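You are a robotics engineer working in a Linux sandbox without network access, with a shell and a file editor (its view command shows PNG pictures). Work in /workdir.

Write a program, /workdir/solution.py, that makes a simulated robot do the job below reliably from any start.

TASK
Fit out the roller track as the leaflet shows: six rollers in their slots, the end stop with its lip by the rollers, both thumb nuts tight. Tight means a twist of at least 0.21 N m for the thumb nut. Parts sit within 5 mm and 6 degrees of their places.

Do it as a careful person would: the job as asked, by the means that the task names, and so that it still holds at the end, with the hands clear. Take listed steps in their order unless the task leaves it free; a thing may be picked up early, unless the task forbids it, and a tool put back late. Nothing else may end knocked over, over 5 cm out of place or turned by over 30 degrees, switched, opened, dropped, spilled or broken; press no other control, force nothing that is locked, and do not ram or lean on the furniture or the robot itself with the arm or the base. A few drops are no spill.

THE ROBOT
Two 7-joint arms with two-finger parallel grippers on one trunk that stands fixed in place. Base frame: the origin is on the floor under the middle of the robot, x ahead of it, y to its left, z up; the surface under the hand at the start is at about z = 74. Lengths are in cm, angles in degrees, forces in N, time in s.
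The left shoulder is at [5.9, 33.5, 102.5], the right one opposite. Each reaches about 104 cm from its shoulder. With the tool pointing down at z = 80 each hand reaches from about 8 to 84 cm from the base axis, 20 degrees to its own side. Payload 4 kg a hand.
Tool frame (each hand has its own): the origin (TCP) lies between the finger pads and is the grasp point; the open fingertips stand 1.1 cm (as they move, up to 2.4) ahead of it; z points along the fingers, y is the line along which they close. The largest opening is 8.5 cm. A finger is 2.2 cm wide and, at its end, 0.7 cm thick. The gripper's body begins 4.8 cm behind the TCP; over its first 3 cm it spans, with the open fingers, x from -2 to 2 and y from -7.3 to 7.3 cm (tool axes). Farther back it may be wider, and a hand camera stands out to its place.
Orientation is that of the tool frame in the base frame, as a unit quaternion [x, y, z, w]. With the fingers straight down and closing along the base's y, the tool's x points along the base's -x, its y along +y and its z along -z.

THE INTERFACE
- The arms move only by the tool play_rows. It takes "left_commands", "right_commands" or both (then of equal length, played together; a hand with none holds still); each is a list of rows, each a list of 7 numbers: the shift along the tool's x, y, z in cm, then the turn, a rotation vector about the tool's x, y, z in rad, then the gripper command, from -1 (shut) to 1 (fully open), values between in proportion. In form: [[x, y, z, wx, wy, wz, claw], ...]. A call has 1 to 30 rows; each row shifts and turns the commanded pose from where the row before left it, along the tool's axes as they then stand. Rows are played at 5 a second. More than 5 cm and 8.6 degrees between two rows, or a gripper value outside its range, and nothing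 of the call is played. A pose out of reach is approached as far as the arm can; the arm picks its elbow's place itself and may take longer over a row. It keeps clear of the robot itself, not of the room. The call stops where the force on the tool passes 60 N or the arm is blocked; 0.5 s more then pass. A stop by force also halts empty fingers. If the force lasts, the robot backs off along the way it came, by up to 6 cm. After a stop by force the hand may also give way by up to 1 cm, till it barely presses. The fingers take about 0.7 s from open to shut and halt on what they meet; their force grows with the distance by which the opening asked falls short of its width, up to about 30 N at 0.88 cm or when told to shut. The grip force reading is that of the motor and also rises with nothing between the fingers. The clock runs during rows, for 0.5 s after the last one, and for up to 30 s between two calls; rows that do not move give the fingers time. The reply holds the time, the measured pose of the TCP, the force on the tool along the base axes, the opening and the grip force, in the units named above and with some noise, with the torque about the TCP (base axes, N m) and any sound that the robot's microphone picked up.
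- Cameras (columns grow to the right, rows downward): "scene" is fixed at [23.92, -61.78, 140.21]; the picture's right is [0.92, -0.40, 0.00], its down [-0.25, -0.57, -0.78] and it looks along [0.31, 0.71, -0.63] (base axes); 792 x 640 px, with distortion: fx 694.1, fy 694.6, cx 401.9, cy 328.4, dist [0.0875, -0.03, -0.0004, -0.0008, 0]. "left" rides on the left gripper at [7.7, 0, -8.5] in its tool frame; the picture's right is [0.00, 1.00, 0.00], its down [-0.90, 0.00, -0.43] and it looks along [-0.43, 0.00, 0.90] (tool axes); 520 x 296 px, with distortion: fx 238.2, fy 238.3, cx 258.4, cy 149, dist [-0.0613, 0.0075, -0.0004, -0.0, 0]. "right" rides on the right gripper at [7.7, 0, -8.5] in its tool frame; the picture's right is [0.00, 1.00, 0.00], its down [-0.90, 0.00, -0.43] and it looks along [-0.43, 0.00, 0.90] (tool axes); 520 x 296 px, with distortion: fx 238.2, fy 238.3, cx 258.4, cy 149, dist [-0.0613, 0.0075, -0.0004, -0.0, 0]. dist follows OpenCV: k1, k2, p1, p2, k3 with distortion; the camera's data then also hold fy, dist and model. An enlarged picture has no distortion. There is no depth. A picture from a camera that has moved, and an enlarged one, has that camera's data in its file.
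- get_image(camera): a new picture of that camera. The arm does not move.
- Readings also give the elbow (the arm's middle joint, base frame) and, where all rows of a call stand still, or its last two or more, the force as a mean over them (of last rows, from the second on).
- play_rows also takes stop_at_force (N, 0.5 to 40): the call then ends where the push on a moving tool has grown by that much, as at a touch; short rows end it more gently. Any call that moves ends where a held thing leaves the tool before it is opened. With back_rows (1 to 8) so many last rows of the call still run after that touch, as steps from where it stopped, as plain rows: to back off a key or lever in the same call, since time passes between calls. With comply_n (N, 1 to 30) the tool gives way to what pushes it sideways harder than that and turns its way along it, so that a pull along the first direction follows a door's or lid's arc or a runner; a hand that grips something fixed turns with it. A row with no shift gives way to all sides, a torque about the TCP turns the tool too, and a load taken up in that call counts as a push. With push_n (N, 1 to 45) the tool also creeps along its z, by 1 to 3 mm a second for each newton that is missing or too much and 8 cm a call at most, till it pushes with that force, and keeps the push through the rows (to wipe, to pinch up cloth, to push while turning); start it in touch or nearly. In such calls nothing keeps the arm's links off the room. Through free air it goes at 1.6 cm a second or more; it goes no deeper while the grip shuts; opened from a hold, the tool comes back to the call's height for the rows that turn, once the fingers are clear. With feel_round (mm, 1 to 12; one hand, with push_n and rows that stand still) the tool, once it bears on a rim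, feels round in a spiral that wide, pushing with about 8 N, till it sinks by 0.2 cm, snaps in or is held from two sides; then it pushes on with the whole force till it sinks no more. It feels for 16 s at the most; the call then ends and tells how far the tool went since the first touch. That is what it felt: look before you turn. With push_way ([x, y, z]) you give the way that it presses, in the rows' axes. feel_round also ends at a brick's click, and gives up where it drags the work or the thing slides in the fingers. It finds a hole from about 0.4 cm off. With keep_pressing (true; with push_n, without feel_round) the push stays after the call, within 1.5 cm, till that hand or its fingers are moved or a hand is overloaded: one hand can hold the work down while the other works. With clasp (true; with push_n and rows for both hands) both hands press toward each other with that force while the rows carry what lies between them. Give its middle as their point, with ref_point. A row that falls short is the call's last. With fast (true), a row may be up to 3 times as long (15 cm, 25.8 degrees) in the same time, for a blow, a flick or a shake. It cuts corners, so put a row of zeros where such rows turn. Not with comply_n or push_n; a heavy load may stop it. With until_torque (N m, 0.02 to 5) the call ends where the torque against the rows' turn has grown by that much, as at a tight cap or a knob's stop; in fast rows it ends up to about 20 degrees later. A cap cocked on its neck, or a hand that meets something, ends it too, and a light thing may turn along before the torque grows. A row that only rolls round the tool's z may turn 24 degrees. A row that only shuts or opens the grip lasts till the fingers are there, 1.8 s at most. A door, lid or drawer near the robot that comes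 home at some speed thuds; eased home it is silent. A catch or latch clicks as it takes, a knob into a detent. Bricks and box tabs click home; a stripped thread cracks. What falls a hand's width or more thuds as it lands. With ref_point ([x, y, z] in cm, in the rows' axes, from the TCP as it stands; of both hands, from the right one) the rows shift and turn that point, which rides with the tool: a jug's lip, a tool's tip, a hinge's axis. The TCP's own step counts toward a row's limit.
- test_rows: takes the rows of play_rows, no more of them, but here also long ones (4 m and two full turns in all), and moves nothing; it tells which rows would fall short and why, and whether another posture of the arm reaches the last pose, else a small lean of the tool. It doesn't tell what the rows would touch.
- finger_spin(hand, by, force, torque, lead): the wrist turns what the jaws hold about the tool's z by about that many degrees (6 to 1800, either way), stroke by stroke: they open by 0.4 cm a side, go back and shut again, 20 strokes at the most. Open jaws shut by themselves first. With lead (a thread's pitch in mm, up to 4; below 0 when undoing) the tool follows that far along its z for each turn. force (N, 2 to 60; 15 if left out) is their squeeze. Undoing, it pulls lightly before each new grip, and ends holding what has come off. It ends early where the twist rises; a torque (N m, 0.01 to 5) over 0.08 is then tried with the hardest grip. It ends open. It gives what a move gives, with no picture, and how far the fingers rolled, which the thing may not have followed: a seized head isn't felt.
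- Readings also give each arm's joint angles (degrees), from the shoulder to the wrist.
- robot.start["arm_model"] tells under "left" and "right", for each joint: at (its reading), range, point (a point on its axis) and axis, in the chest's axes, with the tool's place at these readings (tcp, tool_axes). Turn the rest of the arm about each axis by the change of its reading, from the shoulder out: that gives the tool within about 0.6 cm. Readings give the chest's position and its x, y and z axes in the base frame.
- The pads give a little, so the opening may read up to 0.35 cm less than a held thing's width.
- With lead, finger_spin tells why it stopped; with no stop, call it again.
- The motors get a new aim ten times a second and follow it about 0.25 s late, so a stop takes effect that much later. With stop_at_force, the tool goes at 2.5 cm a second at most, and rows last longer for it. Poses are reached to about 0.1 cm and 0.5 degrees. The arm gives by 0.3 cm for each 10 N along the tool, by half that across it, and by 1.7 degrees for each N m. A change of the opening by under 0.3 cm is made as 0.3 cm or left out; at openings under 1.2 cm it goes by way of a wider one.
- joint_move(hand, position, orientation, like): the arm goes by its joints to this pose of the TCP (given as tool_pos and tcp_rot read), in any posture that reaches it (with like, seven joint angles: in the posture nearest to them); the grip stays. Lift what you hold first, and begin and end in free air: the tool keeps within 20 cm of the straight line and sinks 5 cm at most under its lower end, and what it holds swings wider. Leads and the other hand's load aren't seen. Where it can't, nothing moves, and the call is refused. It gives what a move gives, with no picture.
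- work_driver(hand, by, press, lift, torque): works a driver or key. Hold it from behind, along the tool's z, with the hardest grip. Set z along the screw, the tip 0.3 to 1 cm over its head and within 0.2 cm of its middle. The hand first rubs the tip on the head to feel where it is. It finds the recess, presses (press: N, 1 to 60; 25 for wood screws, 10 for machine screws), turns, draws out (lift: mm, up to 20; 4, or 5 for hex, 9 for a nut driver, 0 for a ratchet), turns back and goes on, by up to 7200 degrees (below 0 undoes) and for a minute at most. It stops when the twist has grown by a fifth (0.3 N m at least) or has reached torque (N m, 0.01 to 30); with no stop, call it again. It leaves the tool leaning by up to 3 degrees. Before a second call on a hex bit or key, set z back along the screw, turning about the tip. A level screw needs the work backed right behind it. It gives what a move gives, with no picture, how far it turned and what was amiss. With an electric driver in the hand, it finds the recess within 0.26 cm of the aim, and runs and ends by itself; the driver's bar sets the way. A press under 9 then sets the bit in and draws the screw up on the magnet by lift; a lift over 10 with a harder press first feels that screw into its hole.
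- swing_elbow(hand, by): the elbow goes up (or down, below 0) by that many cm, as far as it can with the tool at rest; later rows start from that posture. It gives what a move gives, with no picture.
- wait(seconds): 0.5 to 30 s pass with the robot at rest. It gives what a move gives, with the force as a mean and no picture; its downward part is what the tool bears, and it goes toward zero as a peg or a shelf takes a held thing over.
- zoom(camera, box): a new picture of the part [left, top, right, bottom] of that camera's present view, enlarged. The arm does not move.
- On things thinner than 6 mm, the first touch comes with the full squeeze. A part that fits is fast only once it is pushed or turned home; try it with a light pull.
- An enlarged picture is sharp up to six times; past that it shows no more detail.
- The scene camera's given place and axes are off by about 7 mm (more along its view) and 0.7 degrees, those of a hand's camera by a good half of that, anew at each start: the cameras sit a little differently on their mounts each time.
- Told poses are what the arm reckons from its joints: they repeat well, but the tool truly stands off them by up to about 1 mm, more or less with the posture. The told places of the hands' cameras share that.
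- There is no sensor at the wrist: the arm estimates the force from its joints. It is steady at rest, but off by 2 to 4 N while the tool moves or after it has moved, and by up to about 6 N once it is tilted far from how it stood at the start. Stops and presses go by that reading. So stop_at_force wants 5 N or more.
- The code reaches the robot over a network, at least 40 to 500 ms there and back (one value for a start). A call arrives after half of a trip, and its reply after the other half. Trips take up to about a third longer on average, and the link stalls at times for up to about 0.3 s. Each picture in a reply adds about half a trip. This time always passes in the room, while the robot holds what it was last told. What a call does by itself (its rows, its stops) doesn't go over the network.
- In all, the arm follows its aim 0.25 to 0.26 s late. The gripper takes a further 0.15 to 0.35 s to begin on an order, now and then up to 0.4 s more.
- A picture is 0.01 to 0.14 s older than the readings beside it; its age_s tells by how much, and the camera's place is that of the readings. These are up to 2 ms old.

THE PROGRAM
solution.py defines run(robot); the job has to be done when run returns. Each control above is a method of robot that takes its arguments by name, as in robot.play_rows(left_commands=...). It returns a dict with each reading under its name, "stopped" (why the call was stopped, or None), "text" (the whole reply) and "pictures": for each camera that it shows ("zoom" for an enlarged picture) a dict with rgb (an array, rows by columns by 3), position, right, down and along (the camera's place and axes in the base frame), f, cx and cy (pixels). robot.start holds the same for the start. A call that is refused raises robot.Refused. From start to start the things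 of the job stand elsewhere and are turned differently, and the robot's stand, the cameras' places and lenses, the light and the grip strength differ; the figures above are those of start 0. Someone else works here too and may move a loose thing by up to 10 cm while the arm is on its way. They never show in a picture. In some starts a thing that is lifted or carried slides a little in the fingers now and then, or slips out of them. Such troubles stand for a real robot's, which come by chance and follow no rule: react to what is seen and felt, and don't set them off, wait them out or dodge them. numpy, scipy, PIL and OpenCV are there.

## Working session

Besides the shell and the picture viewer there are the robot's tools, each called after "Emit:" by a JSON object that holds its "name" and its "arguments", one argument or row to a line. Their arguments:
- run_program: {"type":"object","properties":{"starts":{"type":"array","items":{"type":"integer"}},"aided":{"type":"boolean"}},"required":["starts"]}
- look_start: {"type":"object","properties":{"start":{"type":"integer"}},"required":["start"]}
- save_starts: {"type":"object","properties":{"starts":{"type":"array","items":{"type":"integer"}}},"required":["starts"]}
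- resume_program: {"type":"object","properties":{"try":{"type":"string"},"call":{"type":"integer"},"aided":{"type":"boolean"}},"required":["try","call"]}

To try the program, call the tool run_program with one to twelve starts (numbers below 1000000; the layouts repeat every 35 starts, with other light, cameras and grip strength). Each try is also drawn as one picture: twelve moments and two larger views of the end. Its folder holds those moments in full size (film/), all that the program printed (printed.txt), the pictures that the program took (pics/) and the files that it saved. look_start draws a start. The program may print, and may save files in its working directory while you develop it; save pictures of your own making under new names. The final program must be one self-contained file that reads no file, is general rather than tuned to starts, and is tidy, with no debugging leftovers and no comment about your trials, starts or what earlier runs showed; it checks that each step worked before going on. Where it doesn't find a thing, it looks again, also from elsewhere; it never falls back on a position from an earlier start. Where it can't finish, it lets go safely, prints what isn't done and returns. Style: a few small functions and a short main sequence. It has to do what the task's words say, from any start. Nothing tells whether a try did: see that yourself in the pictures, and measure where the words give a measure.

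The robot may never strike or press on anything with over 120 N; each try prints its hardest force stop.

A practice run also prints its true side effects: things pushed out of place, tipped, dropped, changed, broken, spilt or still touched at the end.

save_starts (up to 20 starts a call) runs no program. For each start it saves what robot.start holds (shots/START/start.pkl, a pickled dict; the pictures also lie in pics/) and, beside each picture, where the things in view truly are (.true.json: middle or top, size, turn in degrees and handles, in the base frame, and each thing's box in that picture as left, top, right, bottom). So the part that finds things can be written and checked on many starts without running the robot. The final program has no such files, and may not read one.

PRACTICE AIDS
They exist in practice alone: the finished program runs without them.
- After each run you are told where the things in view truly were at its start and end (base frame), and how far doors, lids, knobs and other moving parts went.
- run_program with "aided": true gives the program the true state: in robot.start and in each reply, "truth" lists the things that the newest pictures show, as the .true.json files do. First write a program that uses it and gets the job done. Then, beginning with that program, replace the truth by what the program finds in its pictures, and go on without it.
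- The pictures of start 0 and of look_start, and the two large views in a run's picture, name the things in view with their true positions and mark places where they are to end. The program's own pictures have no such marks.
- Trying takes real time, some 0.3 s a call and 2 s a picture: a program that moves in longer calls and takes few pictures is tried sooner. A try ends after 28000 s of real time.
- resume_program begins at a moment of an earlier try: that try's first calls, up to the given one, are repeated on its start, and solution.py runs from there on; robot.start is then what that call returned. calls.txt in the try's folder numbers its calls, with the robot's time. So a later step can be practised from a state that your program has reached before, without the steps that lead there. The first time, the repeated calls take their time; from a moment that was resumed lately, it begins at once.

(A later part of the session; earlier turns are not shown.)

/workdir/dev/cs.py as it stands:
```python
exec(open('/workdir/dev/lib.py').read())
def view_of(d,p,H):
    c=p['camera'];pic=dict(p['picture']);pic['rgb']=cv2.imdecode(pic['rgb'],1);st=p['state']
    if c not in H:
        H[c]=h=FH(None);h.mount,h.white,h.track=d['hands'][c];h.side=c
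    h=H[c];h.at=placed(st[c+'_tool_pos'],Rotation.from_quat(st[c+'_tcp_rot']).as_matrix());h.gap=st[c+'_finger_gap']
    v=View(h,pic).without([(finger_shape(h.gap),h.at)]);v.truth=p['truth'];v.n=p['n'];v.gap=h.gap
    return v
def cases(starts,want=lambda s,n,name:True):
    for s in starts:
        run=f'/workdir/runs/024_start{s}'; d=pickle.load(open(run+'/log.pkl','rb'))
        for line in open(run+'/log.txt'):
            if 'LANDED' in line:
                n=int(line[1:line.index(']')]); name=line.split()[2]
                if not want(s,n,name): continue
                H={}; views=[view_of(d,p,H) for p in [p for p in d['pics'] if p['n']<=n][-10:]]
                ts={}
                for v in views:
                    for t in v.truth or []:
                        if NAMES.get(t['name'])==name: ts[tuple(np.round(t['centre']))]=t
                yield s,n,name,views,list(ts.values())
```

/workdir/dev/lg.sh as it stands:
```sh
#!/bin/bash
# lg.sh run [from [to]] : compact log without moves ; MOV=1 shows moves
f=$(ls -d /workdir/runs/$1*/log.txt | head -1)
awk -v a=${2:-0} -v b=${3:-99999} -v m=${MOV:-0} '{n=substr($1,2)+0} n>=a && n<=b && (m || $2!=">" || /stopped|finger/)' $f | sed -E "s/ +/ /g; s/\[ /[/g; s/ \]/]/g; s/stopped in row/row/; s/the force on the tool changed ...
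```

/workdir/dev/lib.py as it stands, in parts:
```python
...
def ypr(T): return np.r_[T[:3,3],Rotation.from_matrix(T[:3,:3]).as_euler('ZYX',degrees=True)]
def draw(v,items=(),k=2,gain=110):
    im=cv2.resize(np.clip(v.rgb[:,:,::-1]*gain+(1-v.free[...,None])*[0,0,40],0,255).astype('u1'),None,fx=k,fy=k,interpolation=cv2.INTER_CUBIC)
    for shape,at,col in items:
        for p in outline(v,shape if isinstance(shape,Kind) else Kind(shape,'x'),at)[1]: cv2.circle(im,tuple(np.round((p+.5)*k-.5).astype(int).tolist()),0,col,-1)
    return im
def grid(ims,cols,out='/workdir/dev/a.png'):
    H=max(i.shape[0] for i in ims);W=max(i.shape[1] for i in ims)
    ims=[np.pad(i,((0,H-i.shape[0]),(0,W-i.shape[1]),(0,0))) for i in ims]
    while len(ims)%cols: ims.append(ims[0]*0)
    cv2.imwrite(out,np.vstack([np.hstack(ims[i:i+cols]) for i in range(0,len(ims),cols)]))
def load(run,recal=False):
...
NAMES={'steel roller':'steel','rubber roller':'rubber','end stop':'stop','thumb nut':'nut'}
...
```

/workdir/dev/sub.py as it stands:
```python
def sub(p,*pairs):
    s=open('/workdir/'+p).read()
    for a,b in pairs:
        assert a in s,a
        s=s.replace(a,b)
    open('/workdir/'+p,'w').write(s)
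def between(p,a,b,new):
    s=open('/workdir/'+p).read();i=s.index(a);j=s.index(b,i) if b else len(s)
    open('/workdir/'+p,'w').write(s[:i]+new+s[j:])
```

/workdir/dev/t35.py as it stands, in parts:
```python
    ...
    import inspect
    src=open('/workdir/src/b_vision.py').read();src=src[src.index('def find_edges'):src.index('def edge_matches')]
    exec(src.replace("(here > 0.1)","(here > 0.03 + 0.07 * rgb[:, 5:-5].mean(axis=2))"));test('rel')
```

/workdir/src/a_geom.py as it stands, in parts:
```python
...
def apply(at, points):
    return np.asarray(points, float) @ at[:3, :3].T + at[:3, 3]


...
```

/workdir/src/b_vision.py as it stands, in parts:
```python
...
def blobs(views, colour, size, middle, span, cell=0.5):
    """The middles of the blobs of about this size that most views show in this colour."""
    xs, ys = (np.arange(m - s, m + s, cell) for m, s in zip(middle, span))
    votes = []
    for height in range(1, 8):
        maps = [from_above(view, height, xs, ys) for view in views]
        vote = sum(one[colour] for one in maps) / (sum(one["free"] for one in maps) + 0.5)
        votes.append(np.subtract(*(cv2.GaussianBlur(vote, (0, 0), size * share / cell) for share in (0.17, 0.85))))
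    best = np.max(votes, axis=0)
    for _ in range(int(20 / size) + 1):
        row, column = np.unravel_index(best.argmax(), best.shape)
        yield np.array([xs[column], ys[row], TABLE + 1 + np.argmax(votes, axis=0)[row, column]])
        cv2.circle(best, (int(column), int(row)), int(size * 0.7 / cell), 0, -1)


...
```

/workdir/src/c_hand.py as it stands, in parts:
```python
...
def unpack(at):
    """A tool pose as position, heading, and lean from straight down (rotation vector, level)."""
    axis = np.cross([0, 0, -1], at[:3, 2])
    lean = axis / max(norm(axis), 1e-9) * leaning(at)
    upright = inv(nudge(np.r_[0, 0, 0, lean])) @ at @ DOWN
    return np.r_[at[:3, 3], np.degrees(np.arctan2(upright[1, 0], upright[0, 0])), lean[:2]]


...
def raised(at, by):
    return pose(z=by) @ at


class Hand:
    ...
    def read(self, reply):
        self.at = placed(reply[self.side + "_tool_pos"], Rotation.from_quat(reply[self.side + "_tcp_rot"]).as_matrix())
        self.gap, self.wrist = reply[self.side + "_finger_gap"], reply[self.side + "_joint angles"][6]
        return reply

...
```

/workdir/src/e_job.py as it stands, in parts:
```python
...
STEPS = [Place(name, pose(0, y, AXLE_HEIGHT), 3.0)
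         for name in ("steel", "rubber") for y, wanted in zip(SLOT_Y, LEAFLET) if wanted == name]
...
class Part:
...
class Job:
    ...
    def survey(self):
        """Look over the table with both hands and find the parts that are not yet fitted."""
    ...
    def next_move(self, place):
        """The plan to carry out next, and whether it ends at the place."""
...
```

```bash
cd /workdir && W=260 dev/lg.sh 032_start206 245 400; echo; W=260 dev/lg.sh 032_start206 0 80;  echo; W=260 dev/lg.sh 032_start201 0 62; cat dev/lib.py
```

```text
[245] measure nut [50.42 -13.83 74.86 . . .] sh 1.00 [1. 1.] ERR [.02 -.03 .06] .0 true [50.4, -13.8, 74.8] tilt 0
[247] measure nut [50.42 -13.79 74.94 . . .] sh .96 [.96 .96] ERR [.02 .01 .14] .0 true [50.4, -13.8, 74.8] tilt 0
[249] gripping nut gap 2.91 ERR [.02 -.01 .12] .0 true [50.4, -13.8, 74.8] tilt 0
[251] DROP nut row 9 of 14 hand [7.58 .05 14.56]
[251] SETBACK in travel the hand was stopped on its way
[251] SETBACK in set_down the hand was stopped on its way
[276] survey track [64.98 -13.81 74. -.04 . .] mounts [-.49 -.07 -.44 .06] [-.32 .23 -.21 .08] cpu 174
[276] loose nut [71.9 -20.5 74.8 . .] nut [67.2 -17.4 80.2 . .]
[276] PLAN nut right aside cost 12.5 take [67. -17. 82. 180. . .] give [50. -14. 77. -150. 0 .]
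[279] measure nut [67.04 -17.23 80.2 . . .] sh .00 [. .] ERR [-1.16 -3.53 -.] .0 true [68.2, -13.7, 80.2] tilt 0
[279] SETBACK in pick the part is not where it was
[303] survey track [64.98 -13.81 74. -.04 . .] mounts [-.49 -.07 -.44 .06] [-.32 .23 -.21 .08] cpu 179
[303] loose nut [71.9 -20.5 74.9 . .] nut [60.2 -44.6 74.8 . .]
[303] PLAN nut right final cost 14.8 take [60. -45. 77. 165. . .] give [73. -14. 83. 150. . .]
[306] measure nut [60.25 -44.63 74.8 . . .] sh .00 [. .] ERR [-7.95 -30.93 -5.4] .0 true [68.2, -13.7, 80.2] tilt 0
[306] SETBACK in pick the part is not where it was
[331] survey track [64.98 -13.81 74. -.04 . .] mounts [-.49 -.07 -.44 .06] [-.32 .23 -.21 .08] cpu 182
[331] loose nut [71.9 -20.5 74.9 . .] nut [60.1 -44.6 74.8 . .]
[331] PLAN nut right final cost 14.7 take [72. -21. 77. -120. 0 .] give [73. -14. 83. 180. . .]
[334] measure nut [71.87 -20.45 74.86 . . .] sh 1.00 [1. 1.] ERR [-.03 .05 .06] .0 true [71.9, -20.5, 74.8] tilt 0
[336] measure nut [71.91 -20.46 74.93 . . .] sh 1.00 [1. 1.] ERR [.01 .04 .13] .0 true [71.9, -20.5, 74.8] tilt 0
[338] gripping nut gap 3.01 ERR [. .05 .12] .0 true [71.9, -20.5, 74.8] tilt 0
[340] sight nut slip [-.05 0 .03 . . -.] goal [.01 .03 . -.03] miss [.06 -.02 5.48 -.] sh [1. 1. .97 .83] ERR [-.06 .04 .08] .0 true [72.6, -13.8, 86.3] tilt 0
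[342] sight nut slip [-.04 0 0 0 . .] goal [.02 .01 . .01] miss [-.02 -.03 1.11 .] sh [.63 .6 .55 .81] ERR [.03 .02 .11] .0 true [72.6, -13.8, 81.9] tilt 0
[344] > play_r r 6 {saf: 7} t=758.8 [72.61 -13.76 83.18 -179.77 . .] gap 3.01 F [.9, -.3, 1.3] Tz .22 q7 -26.7 {'stopped': "row 6 (right hand): F was asked; the commanded pose now lies on the row's line, as far along as the tool got", 'stopped in row 6 (right 
[345] sight nut slip [-.03 -.01 .01 . 0 .] goal [-.02 .06 . -.02] miss [-.02 -.01 .14 -.] sh [.51 .53 .56 .95] ERR [-.02 .05 .14] .0 true [72.6, -13.8, 80.9] tilt 0
[346] > finger r 0 {'by': 720, 'force': 15, 'torque': .25, 'lead': 1.25} t=819.5 [72.58 -13.77 82.98 -179.66 -.46 -.12] gap 4.53 F [-1.3, .2, -.6] Tz .08 q7 -19.0 {'fingers rolled': 720.0, 'strokes': 6}
[348] > finger r 0 {'by': 720, 'force': 15, 'torque': .25, 'lead': 1.25} t=881.3 [72.58 -13.76 82.7 -179.89 -.8 -.46] gap 4.5 F [-.7, .6, .8] Tz .02 q7 -17.0 {'fingers rolled': 720.0, 'strokes': 6}
[350] > finger r 0 {'by': 720, 'force': 15, 'torque': .25, 'lead': 1.25} t=943.6 [72.54 -13.77 82.51 179.2 -.8 .12] gap 4.5 F [.0, 2.5, -1.8] Tz .11 q7 -17.1 {'fingers rolled': 720.0, 'strokes': 6}
[352] > finger r 0 {'by': 720, 'force': 15, 'torque': .25, 'lead': 1.25} t=958.0 [72.62 -13.84 82.4 153.04 .08 -.14] gap 4.53 F [-.6, 1.4, -.3] Tz .04 q7 -41.4 {'stopped': 'the twist at the wrist rose to the torque asked for', 'fingers rolled': 11.0, 'strokes'
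[353] > finger r 0 {'by': 60, 'force': 15, 'torque': .4, 'lead': 1.25} t=970.5 [72.61 -13.85 82.41 141.46 .03 -.25] gap 4.43 F [-.9, .7, -1.3] Tz -.02 q7 -52.4 {'stopped': 'the twist at the wrist rose to the torque asked for', 'fingers rolled': 1.0, 'strokes':
[354] > finger r 0 {'by': 30, 'force': 15, 'torque': .4, 'lead': 1.25} t=982.4 [72.6 -13.84 82.43 139.14 -.08 -.21] gap 4.43 F [.3, .8, -.1] Tz .03 q7 -54.6 {'stopped': 'the twist at the wrist rose to the torque asked for', 'fingers rolled': 1.0, 'strokes': 2}
[357] measure nut [72.55 -13.75 80.21 179.96 . .] sh .96 [.96 .96] ERR [-.05 .05 .01] .0 true [72.6, -13.8, 80.2] tilt 0
[357] released nut off [.03 -.06 .01 0 . .] ERR [-.05 .05 .01] .0 true [72.6, -13.8, 80.2] tilt 0
[357] PLAN nut right final cost 12.8 take [60. -45. 77. 165. . .] give [57. -14. 83. -165. 0 .]
[360] measure nut [60.12 -44.56 74.8 . . .] sh .00 [. .] ERR [-7.48 -30.16 -5.4] .0 true [67.6, -14.4, 80.2] tilt 0
[360] SETBACK in pick the part is not where it was
[385] survey track [64.98 -13.81 74. -.04 . .] mounts [-.49 -.07 -.44 .06] [-.32 .23 -.21 .08] cpu 186
[385] loose nut [67.6 -14.4 80.3 . .]
[385] PLAN nut right aside cost 14.8 take [68. -15. 82. -90. 4. -.] give [50. -14. 77. -150. 2. -3.]
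[388] measure nut [67.53 -14.44 80.25 . . .] sh .84 [.84 .84] ERR [-.07 -.04 .05] .0 true [67.6, -14.4, 80.2] tilt 0
[390] measure nut [67.52 -14.31 80.37 . . .] sh .59 [.59 .59] ERR [-.08 .09 .17] .0 true [67.6, -14.4, 80.2] tilt 0
[392] gripping nut gap 2.91 ERR [-.07 -.02 .04] .0 true [67.6, -14.4, 80.2] tilt 0
[394] sight nut slip [-.05 -.01 .02 0 . .] goal [-.08 -.15 . -.01] miss [-.05 -.04 11.51 .06] sh [1. 1. 1. .57] ERR [-.07 .01 .11] .0 true [50.5, -13.9, 86.2] tilt 0
[396] sight nut slip [-.05 -.01 .01 0 . .] goal [-.04 -.03 . .03] miss [.03 -.05 .95 .06] sh [.91 .91 .94 .99] ERR [0 0 .15] .0 true [50.4, -13.8, 75.6] tilt 0

[26] survey track [64.98 -13.81 74. -.04 . .] mounts [-.49 -.07 -.44 .06] [-.32 .23 -.21 .08] cpu 59
[26] loose steel [56.6 -28.1 76.3 179.5 .] steel [5.87e+01 3.03e+01 7.63e+01 1.75e+02 1.00e-01] steel [6.470e+01 2.210e+01 7.630e+01 1.797e+02 1.000e-01] steel [59.6 42.8 76.3 175.4 .] rubber [56.5 -21.7 76.3 .8 .] rubber [59.2 36.5 76.3 175.2 .] stop [80.6 9.
[26] PLAN nut right aside cost 13.7 take [67. 7. 77. -150. 2. -3.] give [50. -14. 77. -150. 2. -3.]
[29] measure nut [67.12 6.84 74.81 . . .] sh 1.00 [1. 1.] ERR [.02 -.06 .01] .0 true [67.1, 6.9, 74.8] tilt 0
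[31] measure nut [67.17 6.84 74.97 . . .] sh .91 [.91 .91] ERR [.07 -.06 .17] .0 true [67.1, 6.9, 74.8] tilt 0
[33] gripping nut gap 2.91 ERR [.07 -.05 .18] .0 true [67.1, 6.9, 74.8] tilt 0
[35] sight nut slip [-.01 -.01 .05 .01 0 .] goal [-.02 -.04 . .01] miss [-.05 -.09 11.46 .14] sh [1. 1. 1. .91] ERR [-.03 -.03 .16] .0 true [50.5, -13.7, 86.1] tilt 0
[37] sight nut slip [.01 0 .06 .01 0 .] goal [-.04 -.02 . .03] miss [. .05 .99 .03] sh [.91 .94 .94 .97] ERR [-.03 .04 .09] .0 true [50.5, -13.9, 75.7] tilt 0
[41] > play_r r 6 {saf: 7} t=110.9 [50.28 -13.89 77.19 -149.95 2.01 -3.5] gap 2.91 F [-1.5, .1, -.1] Tz .1 q7 -20.6 {'stopped': "row 6 (right hand): F was asked; the commanded pose now lies on the row's line, as far along as the tool got", 'stopped in row 6 (r
[42] sight nut slip [.02 0 .05 .01 . -.] goal [-.01 -.05 . .01] miss [.03 -.06 .16 .03] sh [.97 .97 .97 .99] ERR [.01 -.01 .16] .0 true [50.4, -13.8, 74.8] tilt 0
[45] measure nut [50.4 -13.82 74.81 -150.04 . .] sh 1.00 [1. 1.] ERR [. -.02 .01] .0 true [50.4, -13.8, 74.8] tilt 0
[45] released nut off [.08 -.02 .01 . . .] ERR [. -.02 .01] .0 true [50.4, -13.8, 74.8] tilt 0
[45] PLAN steel left final cost 13.9 take [65. 22. 78. 180. -6. -.] give [65. 18. 80. 180. . .]
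[49] measure steel [65.45 22.68 76.3 179.93 .07 .] sh .26 [.17 .26] ERR [6.75 -7.62 -.] 4.9 true [58.7, 30.3, 76.3] tilt 90
[49] SETBACK in pick the part is not where it was
[73] survey track [64.98 -13.81 74. -.04 . .] mounts [-.49 -.07 -.44 .06] [-.32 .23 -.21 .08] cpu 126
[73] loose steel [56.5 -34.2 76.3 -.9 -.] steel [58.7 30.4 76.3 175.4 .] steel [56.6 -28.1 76.3 179.4 .] steel [59.8 42.7 76.3 175.7 .] rubber [56.5 -21.6 76.3 .1 -.] rubber [59.2 36.5 76.3 -3.9 .1] stop [80.6 9.5 73.9 81.3 .2] nut [71.9 -20.5 74.9 . .] nut [5
[73] PLAN steel left final cost 12.3 take [59. 30. 78. 175. 0 -.] give [65. 18. 80. 180. . .]
[77] measure steel [58.64 30.3 76.19 175.35 .15 .] sh .89 [.89 .89] ERR [-.06 . -.11] .3 true [58.7, 30.3, 76.3] tilt 90
[79] measure steel [58.63 30.32 76.12 175.35 .01 .] sh .79 [.79 .79] ERR [-.07 .02 -.18] .4 true [58.7, 30.3, 76.3] tilt 90

[26] survey track [59.97 -8.76 74. -.07 . .] mounts [.27 .02 .76 -.07] [.37 .02 .4 -.39] cpu 60
[26] loose steel [65.7 35.3 76.3 11.2 .] steel [56.1 -25.7 76.3 6.5 .] steel [63.3 47.5 76.3 11. .] steel [56.9 -31.9 76.3 6.9 .] rubber [55.4 -19.4 76.3 6.3 .] rubber [64.5 41.3 76.3 11.3 .] stop [75.2 19. 74. 97.2 .] nut [60.5 9. 74.8 . .] nut [73.5 -8.3 74.
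[26] PLAN nut left aside cost 12.7 take [60. 9. 77. 150. . .] give [45. -6. 77. 135. . .]
[30] measure nut [60.49 9.07 74.8 . . .] sh 1.00 [1. 1.] ERR [.09 -.03 .] .0 true [60.4, 9.1, 74.8] tilt 0
[32] measure nut [60.51 9.05 74.87 . . .] sh .00 [. .] ERR [-1.29 5.35 .07] .0 true [61.8, 3.7, 74.8] tilt 0
[32] SETBACK in pick the part is not where it was
[56] survey track [59.97 -8.76 74. -.07 . .] mounts [.27 .02 .76 -.07] [.37 .02 .4 -.39] cpu 126
[56] loose steel [56.1 -25.7 76.3 6.5 -.] steel [63.3 47.5 76.3 11.1 .] steel [65.7 35.4 76.3 10.9 -.] steel [56.9 -31.9 76.3 6.3 .] rubber [64.5 41.4 76.3 11.1 -.] rubber [55.3 -19.4 76.3 6.2 .] stop [75.2 19. 73.9 97.2 .2] nut [61.7 3.7 74.8 . .] nut [73.5 -
[56] PLAN nut right aside cost 12.6 take [62. 4. 77. -150. 2. -3.] give [45. -12. 77. -150. 2. -3.]
[59] measure nut [61.73 3.74 74.77 . . .] sh 1.00 [1. 1.] ERR [-.07 .04 -.03] .0 true [61.8, 3.7, 74.8] tilt 0
[61] measure nut [61.76 3.75 74.91 . . .] sh .89 [.89 .89] ERR [-.04 .05 .11] .0 true [61.8, 3.7, 74.8] tilt 0
import pickle,json,time,sys
import glob
exec(''.join(open(f).read() for f in sorted(glob.glob('/workdir/src/[a-e]_*.py'))))
np.set_printoptions(precision=2,suppress=True,linewidth=200)
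class FH:
    def __init__(s,at,gap=8.5): s.at=at;s.gap=gap;s.white=None;s.mount=np.eye(4);s.calibrated=False
def start_views(s):
    d=pickle.load(open(f'/workdir/shots/{s}/start.pkl','rb'))
    return [View(FH(placed(d[h+'_tool_pos'],Rotation.from_quat(d[h+'_tcp_rot']).as_matrix())),d['pictures'][h]) for h in('left','right')]
def truth(s):
    T={}
    for c in ['scene','left','right']:
        for t in json.load(open(f'/workdir/shots/{s}/pics/000_{c}.true.json'))['things']: T[(t['name'],tuple(t['centre']))]=t
    return list(T.values())
def ypr(T): return np.r_[T[:3,3],Rotation.from_matrix(T[:3,:3]).as_euler('ZYX',degrees=True)]
def draw(v,items=(),k=2,gain=110):
    im=cv2.resize(np.clip(v.rgb[:,:,::-1]*gain+(1-v.free[...,None])*[0,0,40],0,255).astype('u1'),None,fx=k,fy=k,interpolation=cv2.INTER_CUBIC)
    for shape,at,col in items:
        for p in outline(v,shape if isinstance(shape,Kind) else Kind(shape,'x'),at)[1]: cv2.circle(im,tuple(np.round((p+.5)*k-.5).astype(int).tolist()),0,col,-1)
    return im
def grid(ims,cols,out='/workdir/dev/a.png'):
    H=max(i.shape[0] for i in ims);W=max(i.shape[1] for i in ims)
    ims=[np.pad(i,((0,H-i.shape[0]),(0,W-i.shape[1]),(0,0))) for i in ims]
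    while len(ims)%cols: ims.append(ims[0]*0)
    cv2.imwrite(out,np.vstack([np.hstack(ims[i:i+cols]) for i in range(0,len(ims),cols)]))
def load(run,recal=False):
    d=pickle.load(open(glob.glob(f'/workdir/runs/{run}*/log.pkl')[0],'rb'));out={};H={}
    for p in d['pics']:
        c=p['camera'];pic=dict(p['picture']);pic['rgb']=cv2.imdecode(pic['rgb'],1)
        if c=='scene': continue
        st=p['state']
        if c not in H:
            H[c]=h=FH(None);h.mount,h.white,h.track=d['hands'][c];h.side=c
        h=H[c];h.at=placed(st[c+'_tool_pos'],Rotation.from_quat(st[c+'_tcp_rot']).as_matrix());h.gap=st[c+'_finger_gap']
        v=View(h,pic).without([(finger_shape(h.gap),h.at)]);v.truth=p['truth'];v.n=p['n'];v.gap=h.gap;v.zoom='dist' not in pic;out[p['n']]=v
    if recal:
        for c,h in H.items(): calibrate([v for n,v in out.items() if v.hand is h and v.gap>8.45 and 3<n<=28],pose(*h.track[:2,3],74))
    return out
def true_track(V):
    T=next(iter(V.values())).hand.track; return pose(round(T[0,3]/5)*5,round((T[1,3]+8.8)/5)*5-8.8,74)
NAMES={'steel roller':'steel','rubber roller':'rubber','end stop':'stop','thumb nut':'nut'}
def true_parts(v):
    o=[]
    for t in v.truth or []:
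        k=NAMES.get(t['name'])
        if k: o.append((k,pose(*np.subtract(t['centre'],[0,0,2.5 if k=='stop' else 0]),t['yaw']+(90 if k=='stop' else -90))))
    return o
```

```bash
cd /workdir && MOV=1 W=420 dev/lg.sh 032_start203 364 371; python3 - <<'E'
import pickle
d=pickle.load(open('/workdir/runs/032_start203/log.pkl','rb'))
for p in d['pics']:
    if p['n'] in (368,398,428,458): print(p['n'],p['state']['right_joint angles'],p['state']['right_elbow'],p['state']['right_tool_pos'],p['state']['right_force'])
s=pickle.load(open('/workdir/shots/0/start.pkl','rb'))
print(s['arm_model']['right']['range'])
E
ls runs/032_start203 runs/032_start203/film; sed -n 368,371p runs/032_start203/calls.txt
```

```text
[364] survey track [64.99 -13.78 74. -.07 . .] mounts [-.39 -.08 0 -.35] [.14 -.4 -.03 -.] cpu 130
[364] loose nut [50.2 -13.7 75.6 90.9 .]
[364] PLAN nut right aside cost 19.0 take [51. -13. 78. -3. -14. 32.] give [49. -19. 77. -30. -19. -33.]
[365] > play_r r 2 t=1001.3 [68.02 -1.82 88.46 179.66 . .23] gap 4.52 F [.1, -1.0, -.9] Tz -.09 q7 -13.2 
[366] > play_r r 30 t=1008.0 [54.83 -11.62 88.61 -5.63 -13.62 30.81] gap 4.52 F [.8, -.7, -1.9] Tz -.21 q7 150.5 
[367] > play_r r 4 t=1009.6 [55.49 -11.52 84.15 -5.75 -13.57 30.94] gap 4.52 F [.6, -.6, -1.8] Tz -.17 q7 150.5 
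[368] measure nut [50.22 -13.78 75.41 90.92 . 90.] sh .85 [.83 .85] ERR [.02 -.08 -.09] .0 true [50.2, -13.7, 75.5] tilt 90
[369] > play_r r 11 {saf: 10} t=1013.5 [52.82 -12.59 79.58 -3.71 -13.54 31.04] gap 4.52 F [.9, -.2, -1.0] Tz -.12 q7 151.8 {'stopped': "row 11 (right hand): F was asked; the commanded pose now lies on the row's line, as far along as the tool got", 'stopped in row 11 (right hand)': "the force on the tool changed by as much as was asked; the commanded pose now lies on the row's line, as far along as the tool got"}
[369] SETBACK in pick the fingers met something
[370] > play_r r 7 t=1015.6 [52.8 -12.56 88.43 -3.71 -13.54 31.04] gap 4.52 F [.8, -1.9, -2.0] Tz -.39 q7 151.5 
[371] > play_r l 2 t=1016.8 [37.99 42.11 100.15 90. .08 -.08] gap 8.53 F [-1.3, -1.0, 1.6] Tz .01 q7 52.0 
368 [23.2, 72.7, -1.2, 26.8, 1.2, 114.3, 150.5] [43.11, -17.69, 115.0] [55.49, -11.52, 84.15] [0.6, -0.6, -1.8]
398 [23.9, 72.6, 4.0, 25.6, -3.2, 114.2, 144.5] [42.91, -17.2, 114.99] [56.25, -11.39, 84.37] [0.6, -2.0, -0.6]
428 [22.2, 73.4, -5.7, 25.8, 4.5, 115.4, 149.6] [43.49, -18.31, 114.6] [55.3, -11.54, 84.16] [-0.2, 0.0, -1.1]
458 [22.6, 73.2, -2.0, 25.8, 1.1, 114.9, 149.7] [43.4, -17.99, 114.61] [55.61, -11.59, 84.04] [0.1, -0.9, -1.5]
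[[-175.0, 175.0], [-126.0, 126.0], [-175.0, 175.0], [2.0, 145.0], [-175.0, 175.0], [-117.0, 117.0], [-175.0, 175.0]]
runs/032_start203:
calls.txt
film
film.png
log.pkl
log.txt
pics
printed.txt
solution.py

runs/032_start203/film:
00_0s.png
01_46s.png
02_105s.png
03_152s.png
04_194s.png
05_275s.png
06_349s.png
07_503s.png
08_623s.png
09_951s.png
10_1114s.png
11_1295s.png
368 1009.8 s get_image
369 1013.5 s play_rows
370 1015.6 s play_rows
371 1016.8 s play_rows
```

```bash
cd /workdir && W=260 dev/lg.sh 032_start200 313 400; python3 - <<'E'
import pickle
d=pickle.load(open('/workdir/runs/032_start200/log.pkl','rb'))
for p in d['pics']:
    if p['n'] >240 and p['n']<340: print(p['n'],p['camera'],[(t['centre'],t['tilt']) for t in p['truth'] if t['name']=='thumb nut'])
E
```

```text
[313] measure nut [67.63 -13.73 80.2 -134.96 . .] sh .98 [.98 .98] ERR [.03 .07 .] .0 true [67.6, -13.8, 80.2] tilt 0
[313] released nut off [-.04 -.03 . . . .] ERR [.03 .07 .] .0 true [67.6, -13.8, 80.2] tilt 0
[313] SETBACK in next_move no such part is in sight and within reach
[337] survey track [60.03 -13.78 74. .04 . .] mounts [-.1 .08 .59 .06] [-.11 .1 .14 .1] cpu 153
[337] loose nut [56.2 -12.1 74.8 . .]
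[337] SETBACK in next_move no such part is in sight and within reach
[361] survey track [60.03 -13.78 74. .04 . .] mounts [-.1 .08 .59 .06] [-.11 .1 .14 .1] cpu 160
[361] loose nut [65.7 7.8 74.8 . .]
[361] SETBACK in next_move no such part is in sight and within reach
[385] survey track [60.03 -13.78 74. .04 . .] mounts [-.1 .08 .59 .06] [-.11 .1 .14 .1] cpu 166
[385] loose nut [56. -12.1 74.8 . .]
[385] SETBACK in next_move no such part is in sight and within reach
243 right [([74.9, -18.3, 74.8], 0), ([72.2, -5.3, 74.8], 0)]
245 right [([74.9, -18.3, 74.8], 0), ([72.2, -5.3, 74.8], 0)]
254 left [([89.4, -24.1, 74.8], 180), ([72.2, -5.3, 74.8], 0)]
256 left [([89.4, -24.1, 74.8], 180), ([72.2, -5.3, 74.8], 0)]
258 left [([89.4, -24.1, 74.8], 180), ([72.2, -5.3, 74.8], 0)]
260 left [([89.4, -24.1, 74.8], 180), ([72.2, -5.3, 74.8], 0)]
262 left [([89.4, -24.1, 74.8], 180), ([72.2, -5.3, 74.8], 0)]
266 right [([89.4, -24.1, 74.8], 180), ([72.2, -5.3, 74.8], 0)]
268 right [([89.4, -24.1, 74.8], 180), ([72.2, -5.3, 74.8], 0)]
270 right [([89.4, -24.1, 74.8], 180), ([72.2, -5.3, 74.8], 0)]
272 right [([89.4, -24.1, 74.8], 180), ([72.2, -5.3, 74.8], 0)]
274 right [([89.4, -24.1, 74.8], 180), ([72.2, -5.3, 74.8], 0)]
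277 right [([89.4, -24.1, 74.8], 180), ([72.2, -5.3, 74.8], 0)]
279 right [([89.4, -24.1, 74.8], 180), ([72.2, -5.3, 74.8], 0)]
283 right [([89.4, -24.1, 74.8], 180), ([67.6, -13.9, 86.3], 1)]
285 right [([89.4, -24.1, 74.8], 180), ([67.7, -13.7, 82.0], 0)]
291 right [([89.4, -24.1, 74.8], 180), ([67.6, -13.8, 80.9], 0)]
294 right [([89.4, -24.1, 74.8], 180), ([67.6, -13.8, 80.9], 0)]
297 right [([89.4, -24.1, 74.8], 180), ([67.6, -13.8, 80.9], 0)]
299 right [([89.4, -24.1, 74.8], 180), ([67.6, -13.8, 80.9], 0)]
313 right [([89.4, -24.1, 74.8], 180), ([67.6, -13.8, 80.2], 0)]
317 left [([89.4, -24.1, 74.8], 180), ([67.6, -13.8, 80.2], 0)]
319 left [([89.4, -24.1, 74.8], 180), ([67.6, -13.8, 80.2], 0)]
321 left [([89.4, -24.1, 74.8], 180), ([67.6, -13.8, 80.2], 0)]
323 left [([89.4, -24.1, 74.8], 180), ([67.6, -13.8, 80.2], 0)]
325 left [([89.4, -24.1, 74.8], 180), ([67.6, -13.8, 80.2], 0)]
329 right [([89.4, -24.1, 74.8], 180), ([67.6, -13.8, 80.2], 0)]
331 right [([89.4, -24.1, 74.8], 180), ([67.6, -13.8, 80.2], 0)]
333 right [([89.4, -24.1, 74.8], 180), ([67.6, -13.8, 80.2], 0)]
335 right [([89.4, -24.1, 74.8], 180), ([67.6, -13.8, 80.2], 0)]
337 right [([89.4, -24.1, 74.8], 180), ([67.6, -13.8, 80.2], 0)]
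```

```bash
cd /workdir
cat > dev/t65.py <<'E'
# offline re-survey at given calls of a run:  t65.py RUN n:nfitted ...
exec(open('/workdir/dev/cs.py').read())
class R: start=pickle.load(open('/workdir/shots/0/start.pkl','rb')); Refused=Exception
_ffn,_ffs=fit_fallen_nut,fit_fallen_stop
VERB='-v' in sys.argv
def fit_fallen_nut(views,near):
    r=_ffn(views,near)
    if VERB: print('        nut blob',apply(inv(j.track),near).round(1),len(views),ypr(inv(j.track)@r[0]).round(1),round(r[1],2))
    return r
def fit_fallen_stop(views,near):
    r=_ffs(views,near)
    if VERB: print('        stop blob',apply(inv(j.track),near).round(1),len(views),ypr(inv(j.track)@r[0]).round(1),round(r[1],2))
    return r
d=pickle.load(open(glob.glob(f'/workdir/runs/{sys.argv[1]}*/log.pkl')[0],'rb'))
for a in sys.argv[2:]:
    if a=='-v': continue
    n,nf=map(int,a.split(':'))
    H={}; views=[view_of(d,p,H) for p in [p for p in d['pics'] if p['n']<=n][-10:]]
    ts={(NAMES[t['name']],*np.round(t['centre'])):t for v in views for t in v.truth or [] if t['name'] in NAMES}
    j=Job(R); j.track=views[0].hand.track; j.views=[None]
    j.fitted=[Part(p.name, raised(j.track @ p.at, -.7 * (p.name == 'nut'))) for p in STEPS[:nf]]
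    it=iter([views[:5],views[5:]]); j.look_round=lambda h,sh: next(it)
    print(n,'true',*[f"{k[0]} {apply(inv(j.track),t['centre']).round(1)} t{t['tilt']}" for k,t in ts.items() if k[0] in [p.name for p in STEPS[nf:]]])
    t=time.time(); j.survey(); t1=time.time()-t
    for p in j.loose: print('    ',p.name,ypr(inv(j.track)@p.at).round(1))
    try:
        plan,final=j.next_move(STEPS[nf])
        print('     PLAN',plan.part.name,apply(inv(j.track),plan.part.at[:3,3]).round(0),plan.hand.side,'final' if final else 'aside',f'cost {plan.cost:.1f} take',unpack(plan.part.at@plan.take).round(0),'give',unpack(plan.goal@plan.give).round(0),f'{t1:.0f}s',flush=True)
    except Setback as e: print('     NOPLAN',e,flush=True)
E
python3 dev/t65.py 032_start206 276:7 303:7 385:8 -v; python3 dev/t65.py 032_start205 194:6 249:6 -v | grep -v "nut blob"
```

```text
276 true nut [3.2 0.1 6.2] t0 nut [ 6.9 -6.7  0.8] t0
        nut blob [ 6.5 -6.5  2. ] 6 [ 6.9 -6.7  0.8  0.   0.   0. ] 0.83
        nut blob [-4.  29.5  4. ] 7 [ -5.2  29.7   4.5 -83.3   0.   90. ] 0.3
        nut blob [ 1.5 29.5  4. ] 7 [  1.7  28.5   6.1 168.6  -0.   90. ] 0.24
        nut blob [-1.5 29.5  4. ] 7 [-1.6 29.8  4.3 90.9  0.  90. ] 0.21
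        nut blob [ 2.5 24.5  4. ] 7 [ 2.5 24.1  5.6 -0.5  0.  90. ] 0.21
        nut blob [ 4.  30.5  3. ] 7 [  3.8  29.9   4.3 -84.9   0.   90. ] 0.19
        nut blob [-4.5 25.   3. ] 7 [-5.4 24.9  4.2 94.8  0.  90. ] 0.32
     nut [ 6.9 -6.7  0.8  0.   0.   0. ]
     nut [ 2.2 -3.6  6.2  0.   0.   0. ]
     PLAN nut [ 2. -4.  6.] right aside cost 12.3 take [ 67. -17.  82. 180.   0.   0.] give [  50.  -14.   77. -150.   -0.    0.] 9s
303 true nut [3.2 0.1 6.2] t0 nut [ 6.9 -6.7  0.8] t0
        nut blob [ 7. -7.  1.] 6 [ 6.9 -6.7  0.9  0.   0.   0. ] 0.91
        nut blob [ 2.5 29.5  4. ] 7 [  2.3  28.7   5.5 173.2   0.   90. ] 0.22
        nut blob [-4.  29.5  4. ] 7 [ -5.3  29.3   4.9 174.5   0.   90. ] 0.3
        nut blob [ -4.5 -40.    3. ] 2 [ -4.9 -40.1   1.9   0.    0.    0. ] 0.37
        nut blob [-0.  29.5  4. ] 7 [ 0.4 29.3  3.5 -1.6  0.  90. ] 0.19
        nut blob [ 3.  24.5  4. ] 7 [ 3.2 24.2  5.2 -0.2  0.  90. ] 0.25
        nut blob [ -4.5 -29.    2. ] 3 [ -4.9 -28.3   3.    3.6   0.   90. ] 0.34
     nut [ 6.9 -6.7  0.9  0.   0.   0. ]
     nut [ -4.7 -30.8   0.8   0.    0.    0. ]
     PLAN nut [ -5. -31.   1.] right final cost 14.3 take [ 60. -45.  77. 165.   0.   0.] give [  73.  -14.   83. -165.   -0.    0.] 5s
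385 true nut [ 2.6 -0.6  6.2] t0 nut [7.6 0.  6.2] t0
        nut blob [8. 0. 7.] 5 [ 7.6 -0.   6.2  0.   0.   0. ] 0.95
        nut blob [ 3.  29.5  4. ] 7 [   3.1   28.6    6.1 -166.9    0.    90. ] 0.24
        nut blob [ 2.5 -1.5  7. ] 5 [ 2.6 -0.6  6.3  0.   0.   0. ] 0.59
        nut blob [ 3.  24.5  4. ] 7 [ 2.8 24.4  3.3 -3.4  0.  90. ] 0.24
        nut blob [-4.5 29.5  4. ] 7 [-5.2 29.1  4.9  0.   0.   0. ] 0.37
        nut blob [-2.  29.5  4. ] 7 [ -2.2  29.9   4.2 -90.8   0.   90. ] 0.2
        nut blob [ 0.5 29.5  4. ] 7 [ 0.7 29.8  4.3 89.1  0.  90. ] 0.2
     nut [ 2.6 -0.6  6.3  0.   0.   0. ]
     PLAN nut [ 3. -1.  6.] right aside cost 13.5 take [ 68. -14.  82. -90.  -0.   0.] give [  50.  -14.   77. -150.   -0.    0.] 7s
194 true stop [13.  25.5  2.5] t0 nut [-14.5   5.9   0.8] t0 nut [14.4  5.6  0.8] t0
        stop blob [13. 23.  1.] 4 [  13.    25.5    0.6   94.6    0.2 -171.8] 0.75
     stop [  13.    25.5    0.6   94.6    0.2 -171.8]
     nut [-14.5   5.9   0.8  -0.    0.    0. ]
     nut [14.4  5.7  0.9 -0.   0.   0. ]
     NOPLAN no such part is in sight and within reach
249 true stop [13.  25.5  2.5] t0 nut [-14.5   5.9   0.8] t0 nut [14.4  5.6  0.8] t0
        stop blob [13. 23.  1.] 5 [  13.    25.5    0.5   94.6    0.4 -172.7] 0.73
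     stop [  13.    25.5    0.5   94.6    0.4 -172.7]
     nut [14.3  5.7  0.9 -0.   0.   0. ]
     nut [-14.5   5.9   0.8  -0.    0.    0. ]
     NOPLAN no such part is in sight and within reach
```

```bash
cd /workdir && python3 - <<'E'
exec(open('dev/sub.py').read())
sub('src/b_vision.py',("for _ in range(int(20 / size) + 1):","for _ in range(int(200 / size ** 2) + 2):"))
E
python3 dev/t65.py 032_start206 276:7 303:7 331:7 -v
```

```text
276 true nut [3.2 0.1 6.2] t0 nut [ 6.9 -6.7  0.8] t0
        nut blob [ 6.5 -6.5  2. ] 6 [ 6.9 -6.7  0.8  0.   0.   0. ] 0.83
        nut blob [-4.  29.5  4. ] 7 [ -5.2  29.7   4.5 -83.3   0.   90. ] 0.3
        nut blob [ 1.5 29.5  4. ] 7 [  1.7  28.5   6.1 168.6  -0.   90. ] 0.24
        nut blob [-1.5 29.5  4. ] 7 [-1.6 29.8  4.3 90.9  0.  90. ] 0.21
        nut blob [ 2.5 24.5  4. ] 7 [ 2.5 24.1  5.6 -0.5  0.  90. ] 0.21
        nut blob [ 4.  30.5  3. ] 7 [  3.8  29.9   4.3 -84.9   0.   90. ] 0.19
        nut blob [-4.5 25.   3. ] 7 [-5.4 24.9  4.2 94.8  0.  90. ] 0.32
        nut blob [ -4.5 -29.    2. ] 3 [ -3.4 -29.    2.5 -27.4   0.   90. ] 0.3
        nut blob [ 5.5 16.5  5. ] 8 [ 5.7 16.8  3.9  0.   0.   0. ] 0.23
        nut blob [ -6.5 -30.5   6. ] 3 [ -6.8 -31.6   4.2 147.4   0.   90. ] 0.4
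        nut blob [ -4.5 -26.5   5. ] 3 [ -5.  -25.4   6.8  29.4  -0.   90. ] 0.36
        nut blob [ 4.5 25.   3. ] 6 [   5.3   24.3    4.7 -179.7    0.    90. ] 0.37
        nut blob [ 0.5 24.   5. ] 7 [  0.1  23.4   5.4 176.1   0.   90. ] 0.25
        nut blob [-5.5  8.   5. ] 6 [ -5.3   8.6   4.6 173.2   0.   90. ] 0.3
        nut blob [-6. 30.  4.] 7 [  -5.3   29.4    5.1 -179.6    0.    90. ] 0.31
        nut blob [5.5 7.  5. ] 7 [5.7 6.8 3.8 0.  0.  0. ] 0.27
        nut blob [-5.5 16.5  5. ] 6 [-5.5 16.1  4.3 -0.4  0.  90. ] 0.29
        nut blob [ -7. -33.   3.] 3 [ -7.2 -33.2   2.7 132.4   0.   90. ] 0.43
        nut blob [-2.5 24.5  4. ] 7 [-2.5 24.4  3.2 -5.2  0.  90. ] 0.18
        nut blob [ -2.5 -31.5   4. ] 3 [  -2.1  -33.1    2.5 -127.9    0.    90. ] 0.45
        nut blob [-5.5 65.5  1. ] 3 [ -5.6  66.2   1.5 -78.8   0.   90. ] 0.44
        nut blob [ 3.5 65.5  1. ] 3 [ 4.  67.1  0.5 79.1 -0.  90. ] 0.39
        nut blob [  2.5 -35.    3. ] 2 [  1.6 -36.4   2.6  78.2  -0.   90. ] 0.51
     nut [ 6.9 -6.7  0.8  0.   0.   0. ]
     nut [ 2.2 -3.6  6.2  0.   0.   0. ]
     PLAN nut [ 2. -4.  6.] right aside cost 12.3 take [ 67. -17.  82. 180.   0.   0.] give [  50.  -14.   77. -150.   -0.    0.] 19s
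303 true nut [3.2 0.1 6.2] t0 nut [ 6.9 -6.7  0.8] t0
        nut blob [ 7. -7.  1.] 6 [ 6.9 -6.7  0.9  0.   0.   0. ] 0.91
        nut blob [ 2.5 29.5  4. ] 7 [  2.3  28.7   5.5 173.2   0.   90. ] 0.22
        nut blob [-4.  29.5  4. ] 7 [ -5.3  29.3   4.9 174.5   0.   90. ] 0.3
        nut blob [ -4.5 -40.    3. ] 2 [ -4.9 -40.1   1.9   0.    0.    0. ] 0.37
        nut blob [-0.  29.5  4. ] 7 [ 0.4 29.3  3.5 -1.6  0.  90. ] 0.19
        nut blob [ 3.  24.5  4. ] 7 [ 3.2 24.2  5.2 -0.2  0.  90. ] 0.25
        nut blob [ -4.5 -29.    2. ] 3 [ -4.9 -28.3   3.    3.6   0.   90. ] 0.34
        nut blob [-4.  24.5  4. ] 7 [ -5.2  24.8   4.5 -89.9   0.   90. ] 0.3
        nut blob [-2. 29.  5.] 7 [ -1.6  27.9   6.9 177.8   0.   90. ] 0.16
        nut blob [ 4.5 30.5  3. ] 7 [ 5.3 30.1  4.5 11.8  0.  90. ] 0.28
        nut blob [  6.  -32.5   7. ] 2 [  5.7 -32.    7.9 -95.4   0.   90. ] 0.32
        nut blob [  4.5 -31.    7. ] 2 [  3.5 -27.2  11.  -26.    0.   90. ] 0.46
        nut blob [5.5 7.5 5. ] 7 [ 5.7  6.8  3.9 91.5  0.  90. ] 0.25
        nut blob [ -4.5 -26.    7. ] 3 [ -5.1 -25.6   7.4  22.3   0.   90. ] 0.37
        nut blob [  7. -35.   5.] 2 [  7.6 -36.6   2.9 -89.6   0.   90. ] 0.4
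        nut blob [ 5. 17.  7.] 6 [   5.2   17.2    7.1 -178.8    0.    90. ] 0.22
        nut blob [ -6.5 -33.    4. ] 3 [ -7.2 -33.4   2.4 127.2   0.   90. ] 0.39
        nut blob [  3. -35.   3.] 3 [  2.3 -35.3   2.5  50.2   0.   90. ] 0.42
        nut blob [ -6.  -35.5   2. ] 3 [ -6.8 -34.2   2.2 138.5   0.   90. ] 0.4
        nut blob [-6. 30.  4.] 6 [-5.2 29.6  5.   1.5  0.  90. ] 0.32
        nut blob [ -6.5 -30.    2. ] 3 [ -5.9 -28.9   2.7  17.    0.   90. ] 0.32
        nut blob [-5.5  8.   5. ] 6 [ -5.6   8.4   4.2 176.7   0.   90. ] 0.29
        nut blob [-5.5 16.   4. ] 8 [-5.4 16.1  4.4 -2.7  0.  90. ] 0.23
        nut blob [ 6. -5.  3.] 6 [ 6.9 -6.7  0.9  0.   0.   0. ] 0.91
        nut blob [ -2.5 -33.    3. ] 3 [  -2.   -33.1    2.5 -124.8    0.    90. ] 0.45
     nut [ 6.9 -6.7  0.9  0.   0.   0. ]
     nut [ -4.7 -30.8   0.8   0.    0.    0. ]
     PLAN nut [ -5. -31.   1.] right final cost 14.3 take [ 60. -45.  77. 165.   0.   0.] give [  73.  -14.   83. -165.   -0.    0.] 17s
331 true nut [3.2 0.1 6.2] t0 nut [ 6.9 -6.7  0.8] t0
        nut blob [ 7. -7.  1.] 6 [ 6.9 -6.7  0.9  0.   0.   0. ] 0.92
        nut blob [ 3.5 29.5  4. ] 7 [  3.5  28.9   5.3 174.3   0.   90. ] 0.22
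        nut blob [-3.5 29.5  4. ] 7 [ -3.3  29.8   4.6 -93.1   0.   90. ] 0.21
        nut blob [-5.5 30.   4. ] 7 [-5.9 29.8  4.6 91.3  0.  90. ] 0.35
        nut blob [ 3.5 24.5  4. ] 7 [  4.2  24.5   3.1 -13.8   0.   90. ] 0.19
        nut blob [-3.5 24.5  4. ] 7 [  -4.    24.2    4.7 -175.3    0.    90. ] 0.22
        nut blob [ -4.5 -30.    1. ] 3 [ -5.5 -28.8   2.6  19.3   0.   90. ] 0.37
        nut blob [5.5 7.5 5. ] 7 [  5.3   7.5   4.9 177.2   0.   90. ] 0.28
        nut blob [  6.5 -34.    4. ] 3 [  7.1 -35.5   2.3 -50.7  -0.   90. ] 0.34
        nut blob [  4. -31.   7.] 3 [  3.5 -30.    7.8  45.5   0.   90. ] 0.3
        nut blob [ 1.  29.5  4. ] 7 [ 1.2 28.8  5.4  0.   0.   0. ] 0.18
        nut blob [  7.  -36.5   2. ] 3 [  7.2 -35.7   2.  -50.9   0.   90. ] 0.36
        nut blob [ -5. -34.   4.] 3 [ -5.1 -33.5   5.    0.    0.    0. ] 0.28
        nut blob [-5.5  8.   4. ] 5 [-5.1  8.9  4.4  0.   0.   0. ] 0.32
        nut blob [-5.5 16.   5. ] 6 [-5.6 16.1  4.2 -0.3  0.  90. ] 0.25
        nut blob [ -6.  -36.5   1. ] 3 [ -5.6 -37.3   0.1  34.7  -0.   90. ] 0.25
        nut blob [ 3.5 -0.5  7. ] 5 [3.2 0.1 6.3 0.  0.  0. ] 0.6
        nut blob [-4.5  2.   2. ] 7 [-4.5  2.6  2.5  3.1  0.  90. ] 0.27
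        nut blob [ 3.5 66.   6. ] 3 [ 3.8 67.1  4.6 85.   0.  90. ] 0.31
        nut blob [  4.  -34.5   3. ] 3 [  3.3 -34.2   2.8  26.6   0.   90. ] 0.3
        nut blob [ 5.5 16.5  5. ] 8 [ 5.3 16.1  4.9  1.4  0.  90. ] 0.26
     nut [ 6.9 -6.7  0.9  0.   0.   0. ]
     nut [3.2 0.1 6.3 0.  0.  0. ]
     PLAN nut [3. 0. 6.] right aside cost 13.2 take [ 68. -14.  82. 120.   0.   0.] give [  50.  -14.   77. -150.   -0.    0.] 13s
```

```bash
cd /workdir && cat > dev/t66.py <<'E'
# survey views at call n of a run
exec(open('/workdir/dev/cs.py').read())
d=pickle.load(open(glob.glob(f'/workdir/runs/{sys.argv[1]}*/log.pkl')[0],'rb'));n=int(sys.argv[2])
H={}; views=[view_of(d,p,H) for p in [p for p in d['pics'] if p['n']<=n][-10:]]
grid([draw(v,[],1,150) for v in views],3)
E
python3 dev/t66.py 032_start206 276
```

```text
(no output)
```

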